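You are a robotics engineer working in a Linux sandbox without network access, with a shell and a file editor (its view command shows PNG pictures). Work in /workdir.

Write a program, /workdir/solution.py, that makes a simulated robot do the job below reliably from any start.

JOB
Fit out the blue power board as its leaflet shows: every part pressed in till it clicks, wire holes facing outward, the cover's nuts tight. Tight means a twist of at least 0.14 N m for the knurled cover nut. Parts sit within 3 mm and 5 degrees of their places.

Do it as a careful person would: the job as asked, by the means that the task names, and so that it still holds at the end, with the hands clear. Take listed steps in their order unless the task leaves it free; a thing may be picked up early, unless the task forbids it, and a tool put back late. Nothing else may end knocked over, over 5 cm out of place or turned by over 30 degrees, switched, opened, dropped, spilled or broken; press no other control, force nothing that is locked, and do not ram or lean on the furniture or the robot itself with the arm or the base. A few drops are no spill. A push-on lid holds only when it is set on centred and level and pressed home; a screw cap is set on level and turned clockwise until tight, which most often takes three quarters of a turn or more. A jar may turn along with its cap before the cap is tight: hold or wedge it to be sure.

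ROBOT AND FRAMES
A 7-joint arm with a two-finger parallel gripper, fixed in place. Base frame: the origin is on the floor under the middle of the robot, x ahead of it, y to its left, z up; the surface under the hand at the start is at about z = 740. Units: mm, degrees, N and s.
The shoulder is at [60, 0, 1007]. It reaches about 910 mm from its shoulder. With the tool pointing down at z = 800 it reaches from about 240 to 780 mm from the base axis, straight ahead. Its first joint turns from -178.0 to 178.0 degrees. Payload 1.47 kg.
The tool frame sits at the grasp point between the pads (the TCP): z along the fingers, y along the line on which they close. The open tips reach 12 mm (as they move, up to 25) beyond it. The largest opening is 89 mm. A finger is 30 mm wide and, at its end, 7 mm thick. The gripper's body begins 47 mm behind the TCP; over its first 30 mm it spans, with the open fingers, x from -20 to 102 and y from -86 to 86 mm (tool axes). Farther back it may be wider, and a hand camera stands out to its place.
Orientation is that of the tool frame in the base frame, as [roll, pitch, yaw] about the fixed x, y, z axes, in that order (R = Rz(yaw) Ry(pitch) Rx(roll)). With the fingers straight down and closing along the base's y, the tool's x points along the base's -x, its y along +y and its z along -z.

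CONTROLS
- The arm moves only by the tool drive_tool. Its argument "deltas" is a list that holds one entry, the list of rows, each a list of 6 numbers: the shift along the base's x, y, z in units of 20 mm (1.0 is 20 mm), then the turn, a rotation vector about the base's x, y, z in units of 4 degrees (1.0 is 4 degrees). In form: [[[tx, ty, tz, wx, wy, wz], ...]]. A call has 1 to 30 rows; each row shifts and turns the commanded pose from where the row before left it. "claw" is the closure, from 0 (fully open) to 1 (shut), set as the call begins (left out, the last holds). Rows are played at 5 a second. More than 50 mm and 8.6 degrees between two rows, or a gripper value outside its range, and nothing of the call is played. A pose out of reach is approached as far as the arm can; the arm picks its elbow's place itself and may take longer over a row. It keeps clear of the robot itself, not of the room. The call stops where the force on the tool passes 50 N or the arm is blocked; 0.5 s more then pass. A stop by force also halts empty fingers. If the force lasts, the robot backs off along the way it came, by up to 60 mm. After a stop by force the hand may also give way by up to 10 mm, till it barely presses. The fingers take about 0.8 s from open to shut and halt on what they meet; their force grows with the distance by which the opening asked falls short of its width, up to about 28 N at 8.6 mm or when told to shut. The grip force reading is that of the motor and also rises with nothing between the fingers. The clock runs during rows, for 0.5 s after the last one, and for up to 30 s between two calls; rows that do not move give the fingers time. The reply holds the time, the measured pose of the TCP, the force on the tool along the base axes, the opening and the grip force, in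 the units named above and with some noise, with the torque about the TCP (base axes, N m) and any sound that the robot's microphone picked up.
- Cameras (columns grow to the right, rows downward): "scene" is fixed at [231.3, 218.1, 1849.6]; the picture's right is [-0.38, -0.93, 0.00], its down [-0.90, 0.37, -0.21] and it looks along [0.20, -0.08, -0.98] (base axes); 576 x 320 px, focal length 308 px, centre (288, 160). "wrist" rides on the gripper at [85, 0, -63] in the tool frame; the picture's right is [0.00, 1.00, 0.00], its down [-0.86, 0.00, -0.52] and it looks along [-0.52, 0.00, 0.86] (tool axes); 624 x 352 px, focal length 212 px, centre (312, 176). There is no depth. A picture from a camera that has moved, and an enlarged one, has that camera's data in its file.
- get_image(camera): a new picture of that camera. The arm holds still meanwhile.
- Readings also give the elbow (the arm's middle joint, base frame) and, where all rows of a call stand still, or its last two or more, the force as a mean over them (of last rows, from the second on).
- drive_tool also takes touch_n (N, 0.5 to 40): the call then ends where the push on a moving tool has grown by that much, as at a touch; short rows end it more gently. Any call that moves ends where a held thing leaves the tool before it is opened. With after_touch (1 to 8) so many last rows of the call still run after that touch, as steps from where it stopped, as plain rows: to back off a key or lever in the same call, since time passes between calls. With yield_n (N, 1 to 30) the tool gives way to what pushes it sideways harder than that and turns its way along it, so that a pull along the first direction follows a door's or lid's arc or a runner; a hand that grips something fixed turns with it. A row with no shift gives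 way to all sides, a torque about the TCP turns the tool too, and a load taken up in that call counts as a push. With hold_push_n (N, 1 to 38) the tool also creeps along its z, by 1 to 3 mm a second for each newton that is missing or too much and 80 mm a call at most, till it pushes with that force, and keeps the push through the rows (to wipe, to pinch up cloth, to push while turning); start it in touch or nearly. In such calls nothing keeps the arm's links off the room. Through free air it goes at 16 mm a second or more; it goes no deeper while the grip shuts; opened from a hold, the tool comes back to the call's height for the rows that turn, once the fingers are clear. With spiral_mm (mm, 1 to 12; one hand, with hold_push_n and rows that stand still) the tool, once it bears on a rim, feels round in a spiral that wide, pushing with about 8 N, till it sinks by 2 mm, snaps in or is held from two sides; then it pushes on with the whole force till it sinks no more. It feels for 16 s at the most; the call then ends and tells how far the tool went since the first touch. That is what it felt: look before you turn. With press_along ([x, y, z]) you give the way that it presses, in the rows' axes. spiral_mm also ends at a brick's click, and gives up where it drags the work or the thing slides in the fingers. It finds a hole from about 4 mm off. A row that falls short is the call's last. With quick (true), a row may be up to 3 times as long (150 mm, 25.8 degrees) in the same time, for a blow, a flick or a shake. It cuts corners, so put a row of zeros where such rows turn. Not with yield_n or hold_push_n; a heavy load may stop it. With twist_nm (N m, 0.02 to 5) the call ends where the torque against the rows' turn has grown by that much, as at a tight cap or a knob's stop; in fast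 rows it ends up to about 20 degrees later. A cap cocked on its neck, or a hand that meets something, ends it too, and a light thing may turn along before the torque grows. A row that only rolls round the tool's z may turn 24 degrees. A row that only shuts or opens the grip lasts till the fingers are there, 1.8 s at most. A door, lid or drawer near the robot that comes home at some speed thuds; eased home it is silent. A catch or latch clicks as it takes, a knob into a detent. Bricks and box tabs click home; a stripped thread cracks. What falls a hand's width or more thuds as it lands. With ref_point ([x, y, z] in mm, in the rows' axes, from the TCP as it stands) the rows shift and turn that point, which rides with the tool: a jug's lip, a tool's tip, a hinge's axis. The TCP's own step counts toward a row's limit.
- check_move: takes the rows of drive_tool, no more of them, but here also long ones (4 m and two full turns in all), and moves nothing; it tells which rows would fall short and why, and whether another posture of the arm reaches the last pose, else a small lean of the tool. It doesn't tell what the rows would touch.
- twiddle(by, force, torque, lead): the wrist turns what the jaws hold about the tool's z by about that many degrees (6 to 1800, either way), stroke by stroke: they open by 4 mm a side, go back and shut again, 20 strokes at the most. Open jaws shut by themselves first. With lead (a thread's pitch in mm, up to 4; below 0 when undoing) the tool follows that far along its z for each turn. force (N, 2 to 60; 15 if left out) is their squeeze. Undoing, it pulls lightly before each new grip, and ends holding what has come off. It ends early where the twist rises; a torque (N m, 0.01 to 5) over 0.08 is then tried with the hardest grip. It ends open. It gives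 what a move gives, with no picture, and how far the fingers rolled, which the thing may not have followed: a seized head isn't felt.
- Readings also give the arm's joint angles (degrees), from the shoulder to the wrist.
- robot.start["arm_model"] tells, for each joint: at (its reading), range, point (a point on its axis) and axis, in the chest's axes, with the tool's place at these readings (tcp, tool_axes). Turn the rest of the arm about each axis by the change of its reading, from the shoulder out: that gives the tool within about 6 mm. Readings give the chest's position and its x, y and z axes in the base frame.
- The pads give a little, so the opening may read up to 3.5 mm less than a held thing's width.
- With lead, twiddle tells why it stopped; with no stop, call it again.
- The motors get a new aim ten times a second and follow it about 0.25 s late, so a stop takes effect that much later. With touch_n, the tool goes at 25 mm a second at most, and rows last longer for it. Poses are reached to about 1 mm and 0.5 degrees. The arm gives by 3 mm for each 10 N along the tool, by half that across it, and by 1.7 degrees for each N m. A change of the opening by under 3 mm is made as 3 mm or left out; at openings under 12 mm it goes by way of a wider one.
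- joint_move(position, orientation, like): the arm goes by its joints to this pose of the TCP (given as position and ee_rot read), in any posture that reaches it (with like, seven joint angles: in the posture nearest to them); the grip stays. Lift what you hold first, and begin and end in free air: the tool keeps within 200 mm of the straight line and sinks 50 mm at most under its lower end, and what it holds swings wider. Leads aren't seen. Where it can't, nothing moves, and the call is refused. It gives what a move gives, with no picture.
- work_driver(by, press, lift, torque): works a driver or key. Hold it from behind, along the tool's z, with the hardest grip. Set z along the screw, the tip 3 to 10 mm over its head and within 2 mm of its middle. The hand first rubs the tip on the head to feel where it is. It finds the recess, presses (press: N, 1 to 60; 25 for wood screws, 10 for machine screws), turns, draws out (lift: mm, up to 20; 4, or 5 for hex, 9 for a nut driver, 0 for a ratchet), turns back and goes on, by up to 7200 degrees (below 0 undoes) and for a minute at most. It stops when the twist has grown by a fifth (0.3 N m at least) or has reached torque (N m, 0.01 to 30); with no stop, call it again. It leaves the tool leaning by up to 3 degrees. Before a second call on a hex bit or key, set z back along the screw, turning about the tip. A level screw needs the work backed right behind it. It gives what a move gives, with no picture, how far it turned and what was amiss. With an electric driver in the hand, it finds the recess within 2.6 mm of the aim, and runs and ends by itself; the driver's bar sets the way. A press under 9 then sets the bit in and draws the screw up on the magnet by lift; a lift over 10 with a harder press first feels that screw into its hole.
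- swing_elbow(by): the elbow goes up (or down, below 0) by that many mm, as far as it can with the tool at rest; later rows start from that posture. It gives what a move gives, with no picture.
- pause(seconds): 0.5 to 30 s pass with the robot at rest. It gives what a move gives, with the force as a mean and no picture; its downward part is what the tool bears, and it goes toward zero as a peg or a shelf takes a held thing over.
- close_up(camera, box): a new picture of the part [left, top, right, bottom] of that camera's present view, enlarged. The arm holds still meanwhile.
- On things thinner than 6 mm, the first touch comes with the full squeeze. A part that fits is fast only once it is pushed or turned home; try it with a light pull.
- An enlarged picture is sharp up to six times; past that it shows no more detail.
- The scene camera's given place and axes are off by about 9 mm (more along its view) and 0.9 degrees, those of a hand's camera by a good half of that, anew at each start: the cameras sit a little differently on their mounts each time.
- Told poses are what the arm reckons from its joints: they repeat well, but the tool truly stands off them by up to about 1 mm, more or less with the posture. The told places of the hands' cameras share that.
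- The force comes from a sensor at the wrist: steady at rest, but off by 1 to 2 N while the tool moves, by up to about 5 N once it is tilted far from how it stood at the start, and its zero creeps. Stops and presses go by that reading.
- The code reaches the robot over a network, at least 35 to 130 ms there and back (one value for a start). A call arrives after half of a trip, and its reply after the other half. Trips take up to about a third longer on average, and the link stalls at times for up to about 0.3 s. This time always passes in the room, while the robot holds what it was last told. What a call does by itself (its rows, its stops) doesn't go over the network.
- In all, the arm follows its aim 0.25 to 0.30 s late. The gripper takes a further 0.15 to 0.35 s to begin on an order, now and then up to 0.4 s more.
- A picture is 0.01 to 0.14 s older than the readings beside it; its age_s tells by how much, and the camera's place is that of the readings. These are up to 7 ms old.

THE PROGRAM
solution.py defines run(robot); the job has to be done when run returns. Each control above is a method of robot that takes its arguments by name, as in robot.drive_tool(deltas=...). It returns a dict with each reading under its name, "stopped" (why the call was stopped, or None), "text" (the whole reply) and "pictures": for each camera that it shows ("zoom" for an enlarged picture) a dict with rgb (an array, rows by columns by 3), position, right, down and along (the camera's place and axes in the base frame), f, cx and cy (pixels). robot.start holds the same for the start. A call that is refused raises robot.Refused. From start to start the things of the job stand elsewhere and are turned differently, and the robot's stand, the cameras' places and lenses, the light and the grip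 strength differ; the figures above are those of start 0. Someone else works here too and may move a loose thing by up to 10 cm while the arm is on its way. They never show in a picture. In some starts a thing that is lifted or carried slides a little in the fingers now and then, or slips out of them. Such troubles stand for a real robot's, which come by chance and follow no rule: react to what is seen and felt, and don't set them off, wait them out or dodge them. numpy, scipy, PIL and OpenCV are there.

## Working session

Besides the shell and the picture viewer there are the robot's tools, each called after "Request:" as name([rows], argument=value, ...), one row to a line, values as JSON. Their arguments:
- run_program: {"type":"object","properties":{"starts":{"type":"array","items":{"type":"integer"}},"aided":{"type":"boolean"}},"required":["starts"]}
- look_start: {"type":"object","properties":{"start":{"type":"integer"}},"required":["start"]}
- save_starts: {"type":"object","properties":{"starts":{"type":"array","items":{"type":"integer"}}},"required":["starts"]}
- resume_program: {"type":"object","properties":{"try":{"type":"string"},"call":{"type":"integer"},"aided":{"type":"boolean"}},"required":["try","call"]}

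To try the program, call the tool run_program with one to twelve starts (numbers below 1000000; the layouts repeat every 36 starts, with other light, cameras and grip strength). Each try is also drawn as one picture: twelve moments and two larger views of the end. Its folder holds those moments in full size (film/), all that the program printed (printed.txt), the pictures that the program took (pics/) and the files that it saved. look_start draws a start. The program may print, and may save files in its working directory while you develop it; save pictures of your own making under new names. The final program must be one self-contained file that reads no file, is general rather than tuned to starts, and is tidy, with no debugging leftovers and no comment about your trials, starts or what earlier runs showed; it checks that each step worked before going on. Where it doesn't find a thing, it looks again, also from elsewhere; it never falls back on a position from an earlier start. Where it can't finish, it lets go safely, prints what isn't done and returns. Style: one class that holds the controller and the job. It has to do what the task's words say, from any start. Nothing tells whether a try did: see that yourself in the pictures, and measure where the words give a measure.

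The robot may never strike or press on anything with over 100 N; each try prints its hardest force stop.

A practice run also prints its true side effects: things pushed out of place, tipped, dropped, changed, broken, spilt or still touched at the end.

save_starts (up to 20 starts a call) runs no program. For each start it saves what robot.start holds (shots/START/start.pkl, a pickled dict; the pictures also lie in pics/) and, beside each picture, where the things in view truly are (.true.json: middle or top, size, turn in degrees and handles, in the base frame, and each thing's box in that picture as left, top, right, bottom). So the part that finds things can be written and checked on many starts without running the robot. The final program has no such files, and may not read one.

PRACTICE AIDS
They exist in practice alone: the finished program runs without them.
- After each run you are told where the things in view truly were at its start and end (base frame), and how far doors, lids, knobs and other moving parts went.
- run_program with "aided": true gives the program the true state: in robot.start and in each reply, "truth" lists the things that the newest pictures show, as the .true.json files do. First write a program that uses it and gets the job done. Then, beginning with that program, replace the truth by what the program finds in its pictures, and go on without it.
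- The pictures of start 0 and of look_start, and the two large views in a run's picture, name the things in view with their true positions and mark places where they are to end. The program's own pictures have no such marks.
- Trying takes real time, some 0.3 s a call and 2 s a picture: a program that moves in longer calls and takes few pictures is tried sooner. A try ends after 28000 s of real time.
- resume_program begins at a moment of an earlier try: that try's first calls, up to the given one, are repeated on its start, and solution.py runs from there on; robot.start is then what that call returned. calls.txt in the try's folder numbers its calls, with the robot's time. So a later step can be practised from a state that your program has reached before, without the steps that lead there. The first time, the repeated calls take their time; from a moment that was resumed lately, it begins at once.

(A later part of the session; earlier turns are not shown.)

```bash
cd /workdir && sed -n 1,270p dev/src/m_control.py
```

```text
# ---------------------------------------------------------------- the robot at work

WIDEST = 88.8  # the jaws' largest opening
CRUISE = 75    # how high above the table the hand travels
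TIGHT = 0.2    # the twist that the nuts are given, in N m
ROUNDS = 14    # how often a part is gone for


class Trouble(Exception):
    """A step didn't work out; it may be tried again."""


class BoardFitter:
    """The controller and the job."""

    def __init__(self, robot):
        self.robot = robot
        self.arm = arm_record(robot.start)
        self.hold = None
        self.note(robot.start)
        self.lens = robot.start["pictures"]["wrist"]
        self.mount = self.told = inverse(self.tool) @ camera_pose(self.lens)
        self.mount_quality, self.cast = 0.0, None
        self.fixtures = [Record(name=name, shape=shape, colour=None, frame=None) for name, shape in
                         (("board", BOARD), ("small tray", SMALL_TRAY), ("relay tray", RELAY_TRAY))]
        self.board, self.steps = self.fixtures[0], job_parts()
        self.parts = [part for step in self.steps for part in step]
        self.foreign, self.stale = np.zeros((EXTENT / 4).astype(int), np.float32), True

    def things(self, *absent):
        """The known things on the table."""
        return [thing for thing in self.fixtures + self.parts
                if thing.frame is not None and not any(thing is other for other in absent)]

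    def scene(self, *absent):
        """What the planners need to know."""
        return Record(arm=self.arm, joints=self.joints, fixtures=self.fixtures,
                      terrain=make_terrain(self.things(*absent), self.foreign))

    # ------------------------------------------------------------ moving

    def note(self, reply):
        self.reply = reply
        self.tool = pose(reply["position"], Rotation.from_euler("xyz", reply["ee_rot"], degrees=True).as_matrix())
        self.joints = np.array(reply["joint angles"], float)
        self.opening = float(reply["grip_width"])
        self.force = np.array(reply.get("mean force", reply["wrist_force"]), float)
        if self.hold and self.opening < max(1.5, self.hold.width - 8):
            self.hold, self.stale = None, True
            raise Trouble("it slipped out of the fingers")
        return reply

    def play(self, rows, **options):
        """Plays rows given in mm and degrees."""
        rows = np.array(rows, float).reshape(-1, 6) / (20, 20, 20, 4, 4, 4)
        return self.note(self.robot.drive_tool(deltas=[rows.tolist()], **options))

    def line(self, target, pace=30.0, rest=0, **options):
        """Goes straight to a pose, by pace mm a row at most; tells whether it got through."""
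        way = np.r_[target[:3, 3] - self.tool[:3, 3], turn_vector(target[:3, :3] @ self.tool[:3, :3].T)]
        count = int(max(1, np.ceil(length(way[:3]) / pace), np.ceil(length(way[3:]) / 7)))
        rows = [way / count] * count + [np.zeros(6)] * rest
        for first in range(0, len(rows), 30):
            if self.play(rows[first:first + 30], **options)["stopped"]:
                return False
        return True

    def shift(self, way, pace=30.0, **options):
        return self.line(shifted(self.tool, way), pace, **options)

    def settle(self, target, within=0.35, tries=4):
        """Makes up for what the arm falls short of a pose close by."""
        for _ in range(tries):
            off, turned = gap(self.tool, target)
            if off < within and turned < 0.5:
                break
            self.line(target, 10)

    def grip(self, opening):
        if abs(opening - self.opening) > 1.5:
            self.play(np.zeros((4, 6)), claw=float(np.clip(1 - opening / WIDEST, 0, 1)))

    def let_go(self, play):
        """Opens the jaws by so much; the part that they held is then where they had it."""
        hold, self.hold = self.hold, None
        hold.part.frame = self.tool @ hold.frame
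        self.grip(max(hold.width + play, 13))

    def touch(self, target, force, pace=2.0):
        """Goes toward a pose; if it meets something, it eases off till it hardly presses and says so."""
        if self.line(target, pace, touch_n=force):
            return False
        self.play(np.zeros((3, 6)))
        self.play([np.r_[0, 0, 0.3 * max(0, self.force[2]) + 0.4, 0, 0, 0], np.zeros(6), np.zeros(6)])
        return True

    def push(self, height, limit):
        """Presses down in steps, giving way to the sides, till a click, the limit of force, or until
        height() says that it is down. While it is far up it presses gently. Tells whether it clicked."""
        first, sent, clicked = self.tool[:3, 3], np.zeros(3), False
        for _ in range(22):
            step = np.r_[0.2 * self.force[:2] * (self.force[2] > 2), -1.6]
            clicked = "heard: snap" in self.play([np.r_[step, 0, 0, 0], np.zeros(6), np.zeros(6)])["text"]
            sent += step
            if clicked or height() < -2.5 or self.force[2] > (limit if height() < 4 else min(limit, 14)):
                break
        unwound = 0.9 * (self.tool[:3, 3] - first - sent)
        return "heard: snap" in self.play([np.r_[unwound, 0, 0, 0], np.zeros(6), np.zeros(6)])["text"] or clicked

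    def swing(self, target, joints):
        """Goes to a pose by the joints; where that is refused, along the same curve in rows."""
        angles = Rotation.from_matrix(target[:3, :3]).as_euler("xyz", degrees=True)
        try:
            self.note(self.robot.joint_move(position=target[:3, 3].tolist(), orientation=angles.tolist(),
                                            like=joints.tolist()))
        except self.robot.Refused:
            curve = forward(self.arm, np.linspace(self.joints, joints, int(np.abs(joints - self.joints).max() / 2) + 3))[0]
            curve[0], curve[-1] = self.tool, target
            rows = np.c_[np.diff(curve[:, :3, 3], axis=0),
                         turn_vector(curve[1:, :3, :3] @ np.swapaxes(curve[:-1, :3, :3], 1, 2))]
            for first in range(0, len(rows), 30):
                if self.play(rows[first:first + 30])["stopped"]:
                    break
        if self.reply["stopped"] or gap(self.tool, target)[0] > 25:
            self.stale = True
            raise Trouble("the arm was stopped on its way")

    def load(self):
        """The corners of what the hand holds, in the tool's frame."""
        return carry(self.hold.frame, self.hold.part.shape.corners) if self.hold else np.zeros((0, 3))

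    def rise(self, scene):
        """Takes the hand up and out into the open."""
        for stop in way_out(scene, self.tool, self.opening, self.load(), CRUISE):
            if gap(self.tool, stop)[0] > 4:
                self.line(stop)

    def travel(self, target):
        """Goes to a pose over everything that is in the way, and comes down to it with care."""
        scene = self.scene()
        self.rise(scene)
        scene.joints = self.joints
        above, outside = way_out(scene, target, self.opening, self.load(), CRUISE)
        route = route_to(scene, outside, self.opening, self.load())
        for joints in route:
            self.swing(outside if joints is route[-1] else forward(self.arm, joints[None])[0][0], joints)
        if gap(outside, above)[0] > 1:
            self.line(above)
        if gap(above, target)[0] > 1 and not self.line(target, 5, touch_n=7):
            self.stale = True
            raise Trouble("the hand met something on its way down")

    # ------------------------------------------------------------ seeing

    def picture(self, point=None, zoom=1.0):
        """A view of the hand camera, enlarged about a point."""
        if zoom <= 1:
            picture = self.robot.get_image(camera="wrist")["pictures"]["wrist"]
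        else:
            size = np.array(self.lens["rgb"].shape[1::-1])
            local = carry(inverse(self.tool @ self.mount), point)
            middle = local[:2] / local[2] * self.lens["f"] + (self.lens["cx"], self.lens["cy"])
            span = np.round(size / zoom)
            corner = np.clip(np.round(middle - span / 2), 0, size - span)
            box = [int(value) for value in (*corner, *(corner + span))]
            picture = self.robot.close_up(camera="wrist", box=box)["pictures"]["zoom"]
        return make_view(picture, self.opening, self.tool, self.mount)


    def look(self, point, radius, *absent):
        """A view of what lies within radius of a point, with the known things marked in it."""
        depth = carry(inverse(self.tool @ self.mount), point)[2]
        view = self.picture(point, min(6, self.lens["cy"] * depth / self.lens["f"] / radius))
        return add_backdrop(add_colours(view, *self.cast), self.things(*absent))

    def look_around(self, point, size, radius, distance, *absent):
        """Views of a thing of about this size from three sides."""
        self.rise(self.scene())
        self.grip(WIDEST)
        views = []
        for tool in viewpoints(self.scene(*absent), self.mount, point, size, distance, 3):
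            self.travel(tool)
            views.append(self.look(point, radius, *absent))
        if not views:
            raise Trouble("there is no place to look from")
        return views

    def calibrate(self, tool):
        """Finds the camera's true place on the hand, from how it sees the fingers."""
        self.travel(tool)
        views = []
        for opening in (16, 50, WIDEST):
            self.grip(opening)
            views.append(self.picture(carry(self.tool, Z * 10), 2.2 if opening > 60 else 3.5))
        mount, quality = fit_mount(views, self.told)
        if quality > self.mount_quality:
            self.mount, self.mount_quality = mount, quality

    def survey(self):
        """Looks over the whole table, and finds the board, the trays, the parts and what else is there."""
        if self.cast is None:
            self.calibrate(pose((520, 0, TABLE + 160), DOWN))
        self.rise(self.scene())
        self.grip(WIDEST)
        views = []
        for eye, point, yaw in survey_stations():
            self.travel(viewing_pose(self.mount, eye, point, yaw))
            views.append(self.picture(point, 2))
        self.cast = self.cast or colour_cast(views)
        shifted_fixtures = self.find_fixtures([add_colours(view, *self.cast) for view in views])
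        self.find_parts(views)
        if self.mount_quality < 0.92:
            spot = max(free_spots(self.scene()), key=lambda spot: -spot[1])[0]
            self.calibrate(pose(spot + turn(Z * bearing_of(spot)) @ (85, 0, 105), hand_down(bearing_of(spot))))
        for fixture in shifted_fixtures:
            self.measure_fixture(fixture)
        self.stale = False

    def find_fixtures(self, views):
        """Finds the board and the trays; returns those that aren't where they were."""
        filled, news = mosaic(views, lambda view: ~view.bare, 4, TABLE + 6)[0][..., 0], []
        for fixture in self.fixtures:
            frame = find_fixture(views, filled, 4, fixture.shape)
            if frame is not None and (fixture.frame is None or not same_place(fixture, frame)):
                self.put_fixture(fixture, frame)
                news.append(fixture)
        if self.board.frame is None:
            raise Trouble("the board isn't to be seen")
        return news

    def put_fixture(self, fixture, frame):
        fixture.frame = frame
        for part in self.parts:
            if part.fitted:
                part.frame = self.board.frame @ part.seat

    def measure_fixture(self, fixture):
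        """The exact pose of the board or a tray, and which way round it lies."""
        views = self.look_around(fixture.frame[:3, 3] + Z * 25, 30, 125, 260, fixture)
        fits = [fit_fixture(views, fixture.shape, fixture.frame @ flat_pose(0, 0, 0, yaw)) for yaw in (0, 180)]
        frame, _, share = max(fits, key=lambda fit: fit[2])
        if share < 0.3:
            raise Trouble(f"the {fixture.name} isn't where it was seen")
        self.put_fixture(fixture, flat_pose(*frame[:2, 3], TABLE, yaw_of(frame)))

    def find_parts(self, views):
        """Keeps the loose parts that are where they were, looks for the others, and maps the rest."""
        def mark_known():
            for view in views:
                add_backdrop(view, [thing for thing in self.things() if thing.shape is not COVER or thing.fitted])

        loose = [part for part in self.parts if not part.fitted and part.shape is not COVER]
        last = [part.frame for part in loose]
        for part in loose:
            part.frame = None
        mark_known()
        for part, frame in zip(loose, last):
            if frame is not None and still_there(views, part, frame):
                part.frame = frame
        mark_known()
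        big = bulky(carve(views))
        usual = big | footprint([self.board], 0)
        for least, shunned in ((0.85, usual), (0.33, usual), (0.33, big), (0.3, ndimage.binary_erosion(big, iterations=5))):
            missing = [part for part in loose if part.frame is None]
            if missing:
                take_stock(views, missing, [part for part in self.things() if hasattr(part, "seat")], shunned, least)
                mark_known()
        for part in self.parts:
            if part.shape is COVER and not part.fitted:
                part.frame = find_cover(views)
```

```bash
cd /workdir && sed -n 271,530p dev/src/m_control.py; cat dev/debug.py
```

```text
            if part.frame is None:
                part.refuted = []
        self.foreign = strangers(carve(views), self.things())

    def lose(self, part, why):
        """Gives up what was known of a part's place."""
        part.refuted.append(carry(part.frame, part.shape.middle))
        part.frame, self.stale = None, True
        raise Trouble(why)

    def inspect(self, part):
        """Finds a loose part's exact pose from close by, and makes sure that it is the right one."""
        shape, middle = part.shape, carry(part.frame, part.shape.middle)
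        if shape is COVER:
            found = match_cover(self.look_around(middle, 20, 115, 240, part), part.frame)
        else:
            views = self.look_around(middle, shape.radius, shape.radius + 20, 185, part)
            found = match_closely(views, part, middle)
        if found is None:
            self.lose(part, "it isn't where it was seen")
        if shape is not COVER:
            twin, found = true_identity(views, part, found, [other for other in self.parts if not other.fitted])
            if twin is not part:
                part.frame, twin.frame = twin.frame, found.frame
                raise Trouble(f"that is the {twin.name}")
        part.frame = on_support(shape, found.frame, self.scene(part).terrain)

    def see_hold(self, *views):
        """Finds how the held part sits in the fingers; it may have slid."""
        hold = self.hold
        frame, share = match_held(views, hold.part.shape, hold.frame)
        if share > 0.22:
            hold.frame = frame
        for view in views:
            view.screens.append((view.tool @ hold.frame, hold.part.shape.boxes))
        return share > 0.22

    def look_at_hold(self):
        shape, frame = self.hold.part.shape, self.tool @ self.hold.frame
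        if shape is COVER:
            return self.see_hold(*[self.look(carry(frame, (x, 0, 10)), 22) for x in (-87, 87)])
        return self.see_hold(self.look(carry(frame, shape.middle), shape.radius + 8))

    def see_board(self, view):
        """The board's pose as the arm meets it in this posture."""
        frame, _ = fit_shape([view], BOARD, self.board.frame, (3, 2, 1.5, 1, 0.7, 0.5), (3, 3, 0.3, 0.2, 0.2, 1.5))
        if edge_support([view], BOARD, frame)[1] < 0.27 or gap(frame, self.board.frame)[0] > 6:
            self.stale = True
            raise Trouble("the board isn't where it was")
        frame = flat_pose(*frame[:3, 3], yaw_of(frame))
        if gap(frame, self.board.frame)[0] > 2:
            self.put_fixture(self.board, flat_pose(*frame[:2, 3], TABLE, yaw_of(frame)))
        return frame

    # ------------------------------------------------------------ handling

    def pick(self, part, grasp):
        """Takes a part, after a last look at it, and lifts it."""
        self.grip(grasp.opening)
        self.travel(shifted(grasp.tool, grasp.up * 40))
        middle = carry(part.frame, part.shape.middle)
        change = last_change(self.look(middle, part.shape.radius + 12, part), part)
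        if change is None:
            part.failed.append(grasp.tool)
            raise Trouble("it doesn't look as it did")
        target, part.frame = change @ grasp.tool, change @ part.frame
        self.line(shifted(target, grasp.up * 24), 8, touch_n=6)
        self.settle(shifted(target, grasp.up * 24))
        tight = hand_room(self.scene(part).terrain, grasp.tool, (grasp.width,)) < 1.5
        self.touch(shifted(target, grasp.up * (-0.8 if tight else 0)), 2.5)
        if (self.tool[:3, 3] - target[:3, 3]) @ grasp.up < 2.5:
            self.grip(0)
        if abs(self.opening - grasp.width + 0.5) > (2.6 if grasp.width > 8 else 2.2):
            part.failed.append(grasp.tool)
            self.grip(grasp.opening)
            self.shift(grasp.up * 40)
            raise Trouble("the jaws didn't get it")
        frame = inverse(self.tool) @ target @ grasp.held
        frame[1, 3] = grasp.held[1, 3]
        self.hold, part.frame = Record(part=part, frame=frame, width=self.opening), None
        self.shift(grasp.up * 10, 5)
        self.shift(grasp.up * 35, 18)
        self.look_at_hold()

    def put_down(self):
        """Sets the held part down, as near to upright as this hold allows."""
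        hold, scene = self.hold, self.scene()
        shape = hold.part.shape
        ways = sorted(resting_ways(shape, hold.frame[None], hold.width), key=lambda way: way[2][0] + 20 * ~way[3][0])
        for purpose, up in [way[:2] for way in ways] + [(FETCH, -hold.frame[2, :3])]:
            pocket = purpose == STAND and shape is FUSE
            frame = pocket_for(scene, hold.frame, hold.width) if pocket else place_for(scene, shape, hold.frame, hold.width, up)
            if frame is not None:
                break
        else:
            raise Trouble("there is no room to put it down")
        self.travel(shifted(frame, Z * 22) @ inverse(hold.frame))
        self.look_at_hold()
        target = frame @ inverse(hold.frame)
        self.line(shifted(target, Z * 12), 5)
        self.settle(shifted(target, Z * 12))
        self.touch(shifted(target, Z * -1.5), 1.5, 1.5)
        self.let_go(10)
        self.shift(Z * 35, 12)

    def hover(self, seat, height):
        """Brings the held part over its seat, and returns the seat as the camera sees it from there."""
        hold = self.hold
        seat = inverse(self.board.frame) @ seat
        self.travel(shifted(self.board.frame @ seat, Z * height) @ inverse(hold.frame))
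        if hold.part.shape is COVER:
            self.look_at_hold()
            view = self.look(carry(self.board.frame, seat[:3, 3]), 95, self.board)
            view.screens.append((self.tool @ hold.frame, COVER.boxes))
        else:
            view = self.look(carry(self.board.frame, seat[:3, 3]) + Z * (height - 3), 34, self.board)
            self.see_hold(view)
        seat = self.see_board(view) @ seat
        if not fitting(hold.part.shape, hold.frame, hold.width):
            raise Trouble("it has turned in the fingers")
        return seat

    def lower_onto(self, seat, clear, entered, limit):
        """Lowers the held part from a clear height to its seat, feeling about for the way in if it
        doesn't get below the height entered. Tells whether it clicked."""
        def height():
            return (self.tool @ self.hold.frame)[2, 3] - seat[2, 3]

        for aside, across, yaw in ((0, 0, 0), (1.4, 0, 0), (-1.4, 0, 0), (0, 1.2, 0), (0, -1.2, 0), (0, 0, 9), (0, 0, -9)):
            start = shifted(seat @ flat_pose(0, 0, clear, yaw), self.tool[:3, :2] @ (aside, across)) @ inverse(self.hold.frame)
            self.line(start, 3)
            self.settle(start, 0.25)
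            self.touch(shifted(start, Z * -(clear + 1)), 2.5)
            clicked = self.push(height, limit)
            if clicked or height() < entered:
                return clicked
            self.shift(Z * (clear - height()), 4)
        raise Trouble("it doesn't go in")

    def seated_pose(self, part, seat):
        """A part's pose against its seat, seen from where the hand is, or None if it isn't there."""
        view = self.look(carry(seat, part.shape.body.mean(0)), part.shape.radius + 10, part)
        return match_seated(view, part.shape, seat)

    def press_in(self, part, seat):
        """Presses the held part into its socket till it clicks, with the fingertips if need be."""
        shape = part.shape
        seat = self.hover(seat, shape.pins + 9)
        clicked = self.lower_onto(seat, shape.pins + 3.5, 4, 30)
        self.let_go(6)
        self.shift(Z * (shape.body[1, 2] + 18), 12)
        off = self.seated_pose(part, seat)
        if not clicked and off is not None and off[2, 3] < 5:
            self.grip(0)
            top = pose(carry(seat, Z * (shape.body[1, 2] + tip_of(0))), self.tool[:3, :3])
            self.line(shifted(top, Z * 8), 8)
            self.settle(shifted(top, Z * 8))
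            self.touch(top, 2.5)
            clicked = self.push(lambda: self.tool[2, 3] - top[2, 3], 38)
            self.shift(Z * 25, 12)
            self.grip(45)
            off = self.seated_pose(part, seat)
        if not clicked and (off is None or off[2, 3] > 0.8):
            raise Trouble("it hasn't clicked home")

    def put_on_cover(self, part, seat):
        """Lowers the held cover over the studs."""
        seat = self.hover(seat, STUD_TOP - COVER_REST - 7)
        self.lower_onto(seat, STUD_TOP - COVER_REST - 10, 1.8, 5)
        self.let_go(8)
        self.shift(Z * 35, 12)

    def screw_on(self, part, seat):
        """Slips the held nut onto its stud and turns it till it is tight."""
        seat = self.hover(seat, STUD_TOP - seat[2, 3] + TABLE + 7)
        self.lower_onto(seat, STUD_TOP - COVER_REST - 15 + 2.5, 9, 7)
        self.let_go(9)
        start = pose(seat[:3, 3] + Z * (5 + tip_of(22)), hand_down(yaw_of(self.tool)))
        tight = 0
        for _ in range(9):
            self.line(start, 3)
            self.settle(start, 0.3)
            stopped = self.note(self.robot.twiddle(by=1440, force=15, torque=TIGHT, lead=0.8))["stopped"]
            tight = tight + 1 if "rose to the torque" in (stopped or "") else 0
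            if tight == 2:
                break
        self.shift(Z * 35, 12)
        off = self.seated_pose(part, seat)
        if tight < 2 or off is None or off[2, 3] > 1.8:
            raise Trouble("it isn't tight on the cover")

    # ------------------------------------------------------------ the job

    def make_room(self, part):
        """Moves aside a loose neighbour that keeps the jaws from a part."""
        near = sorted((other for other in self.things(part) if hasattr(other, "seat") and not other.fitted),
                      key=lambda other: gap(other.frame, part.frame)[0])
        for other in near[:3]:
            if gap(other.frame, part.frame)[0] < 130 and choose_grasp(self.scene(part, other), part):
                self.inspect(other)
                grasp = choose_grasp(self.scene(other), other, False)
                if grasp:
                    self.pick(other, grasp)
                    return self.put_down()
        raise Trouble("the jaws can't get at it")

    def advance(self, part):
        """Takes a part and fits it or, if it doesn't lie right for that, sets it down better."""
        if self.stale or part.frame is None:
            self.survey()
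        if part.frame is None:
            raise Trouble("it isn't to be seen")
        self.inspect(part)
        ready = part.shape is not BUZZER or leaning(part.frame) or part.rounds > 5
        grasp = choose_grasp(self.scene(part), part, ready)
        if grasp is None:
            return self.make_room(part)
        self.pick(part, grasp)
        seat = seat_for(self.scene(), part, self.hold.frame, self.hold.width) if ready else None
        if seat is None:
            return self.put_down()
        (self.put_on_cover if part.shape is COVER else self.screw_on if part.shape is NUT else self.press_in)(part, seat)
        part.fitted, part.frame = True, self.board.frame @ part.seat

    def free_hand(self):
        """Puts down whatever the hand holds, and takes the hand up."""
        for _ in range(3):
            try:
                self.rise(self.scene())
                if self.hold:
                    self.put_down()
                    self.rise(self.scene())
                return
            except (Trouble, self.robot.Refused) as trouble:
                print(f"While freeing the hand: {trouble}")

    def fit_out(self):
        """Works through the leaflet's steps in their order."""
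        for step in self.steps:
            while waiting := [part for part in step if not part.fitted and part.rounds < ROUNDS]:
                part = min(waiting, key=lambda part: len(part.failed) // 2)
                part.rounds += 1
                try:
                    self.advance(part)
                except (Trouble, self.robot.Refused) as trouble:
                    print(f"{part.name}: {trouble}")
                    self.free_hand()
            if not all(part.fitted for part in step):
                break
        self.free_hand()
        left = [part.name for part in self.parts if not part.fitted]
        print("Not fitted: " + ", ".join(left) if left else "The board is fitted out.")


def run(robot):
    BoardFitter(robot).fit_out()


import pickle,time
np.set_printoptions(suppress=True,precision=1,linewidth=200)
def draw(view,shape,frame,img=None,color=(255,0,255)):
    if img is None: img=(255*(view.rgb/255.)**(1/1.4)).astype(np.uint8)
    idx,p,c=seen_edges(shape,carry(inverse(frame),view.camera[:3,3])); P=carry(frame,p); sc=view.screens; view.screens=[]; g=in_sight(view,P); view.screens=sc
    T=shape.tangent[idx]@frame[:3,:3].T*shape.span[idx,None]*.18
    for a,b in zip(project(view,(P-T)[g])[0],project(view,(P+T)[g])[0]):
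        cv2.line(img,tuple((a*16).astype(int).tolist()),tuple((b*16).astype(int).tolist()),color,1,cv2.LINE_AA,4)
    return img
D=Record(n=0,s=None,t=time.time(),calls=0)
def pack(v): return dict(png=cv2.imencode('.jpg',v.rgb[...,::-1],[1,96])[1],tool=v.tool,camera=v.camera,f=v.f,centre=v.centre,opening=v.opening)
def keep(tag,views,draws,**more):
    D.n+=1; ims=[]
    for v in views[:3]:
        im=None
        for sh,f in draws:
            if f is not None: im=draw(v,sh,f,im)
        ims.append(v.rgb if im is None else im)
    cv2.imwrite(f'x{D.n:03d}_{tag}.jpg',np.hstack(ims)[...,::-1])
    pickle.dump(dict(views=[pack(v) for v in views],things={t.name:t.frame for t in D.s.things()},cast=D.s.cast,part=D.part,**more),open(f'x{D.n:03d}_{tag}.pkl','wb')); return f'x{D.n:03d}'
def log(*a): print(f"[{D.calls} {D.s.reply['clock']:.0f}s {time.time()-D.t:.0f}]",*[round(float(x),2) if isinstance(x,(float,np.floating)) else x for x in a],flush=True)
def spy(name):
    def deco(after):
        old=globals()[name]
        def new(*a,**k):
            r=old(*a,**k); after(r,*a,**k); return r
        globals()[name]=new
    return deco
def rel(a,b): return a[:3,3]-b[:3,3],turn_vector(a[:3,:3]@b[:3,:3].T)
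@spy('match_closely')
def _(r,views,part,spot):
    n=keep('insp',views,[(part.shape,r and r.frame)],prior=part.frame,name=part.name,got=r and r.frame)
    if r: log(n,'insp',part.name,carry(r.frame,part.shape.middle),'up',r.frame[2,:3].round(2).tolist(),'low',carry(r.frame,part.shape.corners)[:,2].min()-740,'sc',r.score,r.share,r.fill,'lead',D.lead,'shade',shade_of(views,r).round(2).tolist())
    else: log(n,'insp NONE',part.name,spot)
@spy('best_turn')
def _(r,*a): D.lead=r.lead
@spy('match_cover')
def _(r,views,frame): log(keep('cover',views,[(COVER,r and r.frame)],prior=frame),'cover',r and (r.frame[:3,3],yaw_of(r.frame),r.share))
@spy('last_change')
def _(r,view,part):
    f=part.frame if r is None else r@part.frame; log(keep('last',[view],[(part.shape,f)],prior=part.frame,name=part.name),'last',*(['NONE'] if r is None else rel(f,part.frame)),edge_support([view],part.shape,f)[1])
@spy('match_held')
def _(r,views,shape,held): log(keep('held',views,[(shape,views[0].tool@r[0])],prior=held,got=r[0]),'held',*rel(r[0],held),r[1])
@spy('match_seated')
def _(r,view,shape,seat): log(keep('seated',[view],[(shape,None if r is None else seat@r)],seat=seat),'seated',*(['NONE'] if r is None else rel(r,np.eye(4))))
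@spy('choose_grasp')
def _(g,scene,part,*a): log('grasp',part.name,g and ('FSLK'[g.purpose],round(g.cost,1),'tilt',round(angle_between(g.tool[:3,2],-Z)),'w',round(g.width,1),round(g.opening,1),'jaws',(g.held[1,:3]).round(1).tolist()))
@spy('fit_mount')
def _(r,views,told): log('mount',*rel(r[0],told),r[1])
class Counted:
    def __init__(s,r): s.r=r; s.start=r.start; s.Refused=r.Refused
    def __getattr__(s,n):
        def f(**k):
            D.calls+=1
            try: r=getattr(s.r,n)(**k)
            except s.r.Refused as e: log('REFUSED',n,str(e)[:150]); raise
            h=[l for l in r['text'].split('\n') if l.startswith('heard')]; st=r.get('stopped')
            if (h and 'snap' not in h[0]) or st and 'changed by as much' not in st or n=='twiddle': log('  !',n,h,st and st[:110],r.get('position'),r.get('fingers rolled',''),r.get('ft_torque') if n=='twiddle' else '')
            if 'truth' in r: D.truth=r['truth']
            return r
        return f
class Debug(BoardFitter):
    def __init__(s,r): D.s=s; D.part=None; super().__init__(Counted(r))
    def advance(s,part):
        D.part=part.name; log('==',part.name,part.rounds)
        pickle.dump(dict(calls=D.calls,mount=s.mount,q=s.mount_quality,cast=s.cast,foreign=s.foreign.astype(np.uint16),stale=s.stale,frames={t.name:t.frame for t in s.fixtures+s.parts},fitted=[p.name for p in s.parts if p.fitted]),open(f's{D.calls:04d}.pkl','wb'))
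        super().advance(part)
    def find_parts(s,views):
        before={p.name:p.frame for p in s.parts}; super().find_parts(views); D.n+=1
        pickle.dump(dict(views=[pack(v) for v in views],before=before,things={t.name:t.frame for t in s.things()},cast=s.cast,fitted=[p.name for p in s.parts if p.fitted]),open(f'x{D.n:03d}_survey.pkl','wb'))
        log(f'x{D.n:03d} survey missing',[t.name for t in s.fixtures+s.parts if t.frame is None],'new',[(p.name,p.frame[:3,3].round().tolist()) for p in s.parts if p.frame is not None and not p.fitted and p.frame is not before[p.name] and s.mount_quality and D.n>1 and p.colour])
    def see_board(s,view):
        b=s.board.frame; f=None
        try: f=super().see_board(view); return f
        finally: log(keep('board',[view],[(BOARD,b if f is None else f)],prior=b),'board',*(['NONE'] if f is None else rel(f,b)),edge_support([view],BOARD,b if f is None else f)[1])
    def touch(s,target,*a):
        r=super().touch(target,*a); log('  touch',r,s.tool[:3,3]-target[:3,3],s.force); return r
    def push(s,height,limit):
        L=[]
        def h():
            v=height(); t=f'{v:.1f}:{s.force[2]:.0f}'
            if not L or L[-1]!=t: L.append(t)
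            return v
        r=super().push(h,limit); log('  push',' '.join(L),'SNAP' if r else 'no snap',round(height(),1),s.force); return r
    def grip(s,o):
        super().grip(o)
        if o==0: log('  shut',s.opening,s.force)
    def let_go(s,p): log('  let go',(s.tool@s.hold.frame)[:3,3],'tilt',angle_between(s.tool[:3,2],-Z)); super().let_go(p)
def run(robot):
    s=Debug(robot)
    if RESUME:
        d=pickle.load(open(RESUME,'rb')); s.mount,s.mount_quality,s.cast,s.foreign,s.stale=d['mount'],d['q'],d['cast'],d['foreign'].astype(np.float32),d['stale']; D.calls=d['calls']
        s.told=d.get('told',s.told)
        for t in s.fixtures+s.parts: t.frame=d['frames'][t.name]
        for p in s.parts: p.fitted=p.name in d['fitted']
    s.fit_out()
RESUME=None
```

```bash
cd /workdir && cat dev/build.py && python3 dev/build.py dev/debug.py && python3 -c "
import ast;ast.parse(open('solution.py').read())" && wc solution.py && cat dev/tools.py | head -60; cat dev/sim.py
```

```text
import glob,sys
src=''.join(open(f).read() for f in sorted(glob.glob('/workdir/dev/src/*.py')))
open('/workdir/dev/lib.py','w').write(src)
extra=''.join(open(f).read() for f in sys.argv[1:] if f!='final')
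if len(sys.argv)>1: open('/workdir/solution.py','w').write(src+extra)
  2256  14375 116190 solution.py
import sys,pickle,glob,os,time; sys.path.insert(0,'/workdir/dev')
from lib import *
np.set_printoptions(suppress=True,precision=2,linewidth=170)
def draw(view,shape,frame,img=None,color=(255,0,255),up=1,gain=1.6,hand=True):
    if img is None:
        img=(255*(view.rgb/255.)**(1/gain)).astype(np.uint8); img=cv2.resize(img,None,fx=up,fy=up,interpolation=cv2.INTER_CUBIC)
    idx,p,c=seen_edges(shape,carry(inverse(frame),view.camera[:3,3])); P=carry(frame,p); g=in_sight(view,P,hand=hand)
    T=shape.tangent[idx]@frame[:3,:3].T*shape.span[idx,None]*.22
    for a,b in zip(project(view,(P-T)[g])[0],project(view,(P+T)[g])[0]):
        cv2.line(img,tuple((((a+.5)*up-.5)*16).astype(int).tolist()),tuple((((b+.5)*up-.5)*16).astype(int).tolist()),color,1,cv2.LINE_AA,4)
    return img
def grid(imgs,out,cols=3,scale=1,labels=None):
    h=max(i.shape[0] for i in imgs); w=max(i.shape[1] for i in imgs)
    M=np.zeros((h*((len(imgs)+cols-1)//cols),w*cols,3),np.uint8)
    for k,i in enumerate(imgs):
        i=np.ascontiguousarray(i)
        if labels: cv2.putText(i,str(labels[k]),(3,14),cv2.FONT_HERSHEY_SIMPLEX,.45,(255,255,0),1,cv2.LINE_AA)
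        M[k//cols*h:k//cols*h+i.shape[0],k%cols*w:k%cols*w+i.shape[1]]=i
    if scale!=1: M=cv2.resize(M,None,fx=scale,fy=scale,interpolation=cv2.INTER_AREA)
    cv2.imwrite(out,M[...,::-1])
def fitdims(groups,builder,P,free,reaches=(3,2,1.5,1,.7,.5,.4,.4),mount=None,fitmount=False,slack=.5,spread=(9,9,9,9,9,9),hand=True):
    """groups: list of dict(views,frame,arg); P dict of params (updated)"""
    for reach in reaches:
        nv=sum(len(g['views']) for g in groups); n0=len(free)+6; n=n0+6*len(groups)+3*nv
        H=np.zeros((n,n)); b=np.zeros(n); k=n0+6*len(groups); tot=[]
        H[np.arange(len(free)),np.arange(len(free))]+=1/1.**2
        H[len(free):n0,len(free):n0]+=np.eye(6)*(.01 if fitmount else 1e9)
        for gi,g in enumerate(groups):
            sh=builder(P,*g.get('arg',())); g.setdefault('drift',np.zeros((len(g['views']),3))); g.setdefault('f0',g['frame'])
            D=[]
            for f in free:
                s2=builder({**P,f:P[f]+1e-4},*g.get('arg',())); D.append((s2.points+unit(s2.n1+s2.n2)*s2.fillet[:,None]-sh.points-unit(sh.n1+sh.n2)*sh.fillet[:,None])/1e-4 if len(s2.points)==len(sh.points) else 0*sh.points)
            D=np.array(D).reshape(len(free),len(sh.points),3)
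            o=n0+6*gi; pr=1/np.square(np.array(g.get('spread',spread),float)); H[o:o+6,o:o+6]+=np.diag(pr)
            b[o:o+6]-=pr*np.r_[g['frame'][:3,3]-g['f0'][:3,3],turn_vector(g['frame'][:3,:3]@g['f0'][:3,:3].T)]
            for vi,v in enumerate(g['views']):
                if mount is not None: v.camera=v.tool@mount
                fd=find_edges(v,sh,shifted(g['frame'],g['drift'][vi]),reach,hand=hand)
                J=np.zeros((len(fd.index),n)); J[:,:len(free)]=np.einsum('fnk,nk->nf',D[:,fd.index],fd.across@g['frame'][:3,:3])
                J[:,len(free):n0]=-levers(fd,v.camera[:3,3])@np.kron(np.eye(2),v.tool[:3,:3])
                J[:,o:o+6]=levers(fd,g['frame'][:3,3]); J[:,k:k+3]=fd.across
                w=edge_weights(fd,sh,reach); H+=(J.T*w)@J; b+=(J.T*w)@fd.offset
                sl=g.get('slack',slack); H[k:k+3,k:k+3]+=np.eye(3)/sl**2; b[k:k+3]-=g['drift'][vi]/sl**2; k+=3; tot+=list(fd.offset[fd.strength>.3])
        x=np.linalg.solve(H,b); k=n0+6*len(groups)
        for i,f in enumerate(free): P[f]+=x[i]
        if mount is not None: mount=moved(mount,x[len(free):n0])
        for gi,g in enumerate(groups):
            g['frame']=moved(g['frame'],x[n0+6*gi:n0+6*gi+6]); m=len(g['views']); g['drift']+=x[k:k+3*m].reshape(-1,3); k+=3*m
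    print('med res',np.median(np.abs(tot)).round(3),{f:round(float(P[f]),2) for f in free})
    return mount
MOUNT = pose((85.49, 0, -63.24), np.c_[Y, (-0.8556, 0, -0.5177), (-0.5177, 0, 0.8556)])
def load(path,mount,opening=88.8):
    p=pickle.load(open(path,'rb'))['pic']; return make_view(p,opening,camera_pose(p)@inverse(MOUNT),mount)
def unpack(p):
    v=make_view(dict(rgb=cv2.imdecode(p['png'],1),f=p['f'],cx=p['centre'][0]+.5,cy=p['centre'][1]+.5),p['opening'],p['tool'],inverse(p['tool'])@p['camera']); return v
def survey(k):
    d=pickle.load(open(sorted(glob.glob(f'/workdir/runs/*_start{k}/survey.pkl'))[-1],'rb')); d['views']=[unpack(p) for p in d['views']]; d['calib']=[unpack(p) for p in d.get('calib',[])]; return Record(**d)
def gam(i,g=1.6): return (255*(np.clip(i,0,255)/255.)**(1/g)).astype(np.uint8)
from p import *
for k in map(int,sys.argv[1:]):
    F,parts,fo=world(k); out=[]; t=time.time(); J=np.array([0,0,0,120,0,60,0.])
    for p in parts:
        seq=''
        for r in range(6):
            T=make_terrain(F+[q for q in parts if q is not p],fo); sc=Record(arm=arm,terrain=T,fixtures=F,joints=J); p.frame=on_support(p.shape,p.frame,T)
            g=choose_grasp(sc,p,p.shape is not BUZZER or leaning(p.frame))
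            if g is None: seq+='!'; break
            seq+='FSLK'[g.purpose]
            if g.purpose==FIT: break
            ways=sorted(resting_ways(p.shape,g.held[None],g.width),key=lambda w:w[2][0]+20*~w[3][0]); purpose,up=ways[0][:2]
            if purpose==STAND and p.shape is FUSE:
                f=pocket_for(sc,g.held,g.width); f=f@pose((0,0,0),turn(Y*33)); f[2,3]=740+11.5+(1.2 if abs(f[2,3]-757)>99 else 0)
            else:
                f=place_for(sc,p.shape,g.held,g.width,up)
                if f is None: seq+='?'; break
                if p.shape is BUZZER and purpose==STAND: f=f@pose((0,0,0),turn(X*29))
                f=shifted(f,Z*(740-carry(f,np.vstack(p.shape.hulls+[p.shape.corners[p.shape.corners[:,2]<0]]))[:,2].min()))
            p.frame=f
        out.append(p.name[:2]+p.name.split()[-1][0]+':'+seq); p.frame=F[0].frame@p.seat
    print(k,round(time.time()-t),' '.join(out),flush=True)
```

Request:
run_program(starts=[0])

```text
start 0: the program ran to its end; ended at 2662 s after 2046 calls; force stops 0; side effects: none; picture: runs/017_start0/film.png
truly, at the start (base frame, mm): blue power board middle [545.0, 53.0, 765.0], turned -89.0 degrees; clear fuse cover middle [665.0, 76.0, 747.0], turned -89.0 degrees; black relay middle [540.0, 404.0, 754.0], turned -136.0 degrees; grey relay middle [345.0, 166.0, 754.0], turned -28.0 degrees; yellow relay middle [668.0, 371.0, 754.0], turned 118.0 degrees; teal relay middle [620.0, 232.0, 761.0], turned 169.0 degrees; purple blade fuse middle [356.0, -325.0, 742.0], turned 132.0 degrees; orange blade fuse middle [452.0, -309.0, 742.0], turned -26.0 degrees; brown blade fuse middle [744.0, -298.0, 742.0], turned -75.0 degrees; red blade fuse middle [595.0, -173.0, 756.0], turned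 -12.0 degrees; blue blade fuse middle [673.0, -306.0, 742.0], turned 130.0 degrees; yellow blade fuse middle [469.0, -217.0, 749.0], turned -178.0 degrees; finned converter module middle [367.0, 362.0, 754.0], turned -167.0 degrees; round alarm buzzer middle [697.0, -76.0, 751.0], turned -34.0 degrees; six pole terminal middle [798.0, -312.0, 747.0], turned -86.0 degrees; two pole terminal middle [645.0, -138.0, 753.0], turned 113.0 degrees
truly, at the end (base frame, mm): blue power board middle [545.0, 52.0, 765.0], turned -89.0 degrees; clear fuse cover middle [665.0, 76.0, 747.0], turned -89.0 degrees; black relay middle [540.0, 404.0, 754.0], turned -136.0 degrees; grey relay middle [345.0, 166.0, 754.0], turned -28.0 degrees; yellow relay middle [668.0, 371.0, 754.0], turned 118.0 degrees; teal relay middle [620.0, 232.0, 761.0], turned 169.0 degrees; blue blade fuse middle [582.0, -377.0, 762.0], turned 22.0 degrees; yellow blade fuse middle [337.0, -327.0, 749.0], turned 157.0 degrees; finned converter module middle [367.0, 362.0, 754.0], turned -167.0 degrees; round alarm buzzer middle [697.0, -76.0, 751.0], turned -34.0 degrees; six pole terminal middle [798.0, -312.0, 747.0], turned -86.0 degrees; four pole terminal middle [634.0, -215.0, 753.0], turned 108.0 degrees; three pole terminal middle [722.0, -164.0, 747.0], turned -77.0 degrees; five pole terminal middle [380.0, -76.0, 747.0], turned -160.0 degrees; knurled cover nut middle [438.0, 59.0, 746.0], turned -15.0 degrees; knurled cover nut middle [421.0, -211.0, 746.0], turned 134.0 degrees
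9] x140 insp yellow fuse [ 335.8 -328.7  749.2] up [-0.0, 0.01, -1.0] low -0.31 sc 70.39 0.66 0.69 lead 111.58 shade [0.10000000149011612, -0.5799999833106995, 0.0]
[1957 2538s 2722] grasp yellow fuse ('K', np.float64(14.5), 'tilt', 0, 'w', np.float64(5.0), np.float64(15.1), 'jaws', [1.0, -0.0, -0.0])
[1962 2548s 2728] x141 last [0.2 0.1 0. ] [-0.  -0.  -0.3] 0.83
[1968 2556s 2732]   touch False [-0.1  0.6  0.2] [ 0.7  0.1 -0.6]
[1969 2557s 2734]   shut 4.0 [ 0.8  0.  -0.1]
[1972 2559s 2736] x142 held [-0.  -0.3  0.2] [ 0.5 -0.  -0.9] 0.68
[1976 2565s 2742] x143 held [-0.  -0.2  0. ] [ 0.6 -0.6  0.6] 0.61
[1984 2574s 2750]   touch True [0.5 0.2 1.6] [ 1.   0.  -0.4]
[1984 2574s 2750]   let go [ 336.5 -327.8  752.4] tilt 1.7
[1986 2577s 2752] == yellow fuse 13
[1998 2591s 2762] x144 insp yellow fuse [ 336.7 -328.1  749.4] up [0.01, 0.01, -1.0] low -0.16 sc 79.35 0.72 0.7 lead 109.49 shade [0.09000000357627869, -0.5899999737739563, -0.009999999776482582]
[1998 2591s 2765] grasp yellow fuse ('K', np.float64(14.5), 'tilt', 0, 'w', np.float64(5.0), np.float64(15.2), 'jaws', [1.0, -0.0, 0.0])
[2003 2601s 2770] x145 last [ 0.1 -0.1  0. ] [-0.  0.  0.] 0.84
[2007 2607s 2774]   touch False [ 0.2 -0.6 -0.3] [ 0.5  0.2 -0.6]
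[2008 2609s 2775]   shut 4.0 [ 0.7  0.2 -0.5]
[2011 2611s 2778] x146 held [-0.   0.2  2.9] [ 0.1  0.  -0.5] 0.66
[2015 2617s 2784] x147 held [-0.7 -0.   1. ] [-0.2 11.  -0. ] 0.69
[2019 2622s 2789]   touch False [-0.7  0.5 -0.3] [ 0.4  0.3 -0.6]
[2019 2622s 2789]   let go [ 335.3 -327.4  750.5] tilt 10.3
[2021 2624s 2790] == yellow fuse 14
[2032 2640s 2803] x148 insp yellow fuse [ 336.  -326.4  748.9] up [0.01, -0.01, -1.0] low -0.63 sc 83.87 0.77 0.67 lead 108.07 shade [0.11999999731779099, -0.5899999737739563, -0.10000000149011612]
[2032 2640s 2807] grasp yellow fuse ('K', np.float64(14.5), 'tilt', 0, 'w', np.float64(5.0), np.float64(15.1), 'jaws', [1.0, 0.0, -0.0])
[2038 2651s 2814] x149 last [-0.2  0.2  0. ] [-0.   0.  -0.6] 0.82
[2042 2657s 2818]   touch False [-0.4 -0.2  0. ] [ 0.8  0.5 -0.3]
[2043 2659s 2819]   shut 4.0 [ 0.7  0.4 -0.5]
[2045 2660s 2821]   ! drive_tool [] stopped in row 2: the held thing left the tool; the commanded pose is now the measured one [335.9, -326.3, 811.5]  
yellow fuse: it slipped out of the fingers
Not fitted: blue fuse, yellow fuse, cover, left nut, right nut, black relay, grey relay, yellow relay, teal relay, buzzer, module, 6 pole terminal, 2 pole terminal, 4 pole terminal, 3 pole terminal, 5 pole terminal
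```

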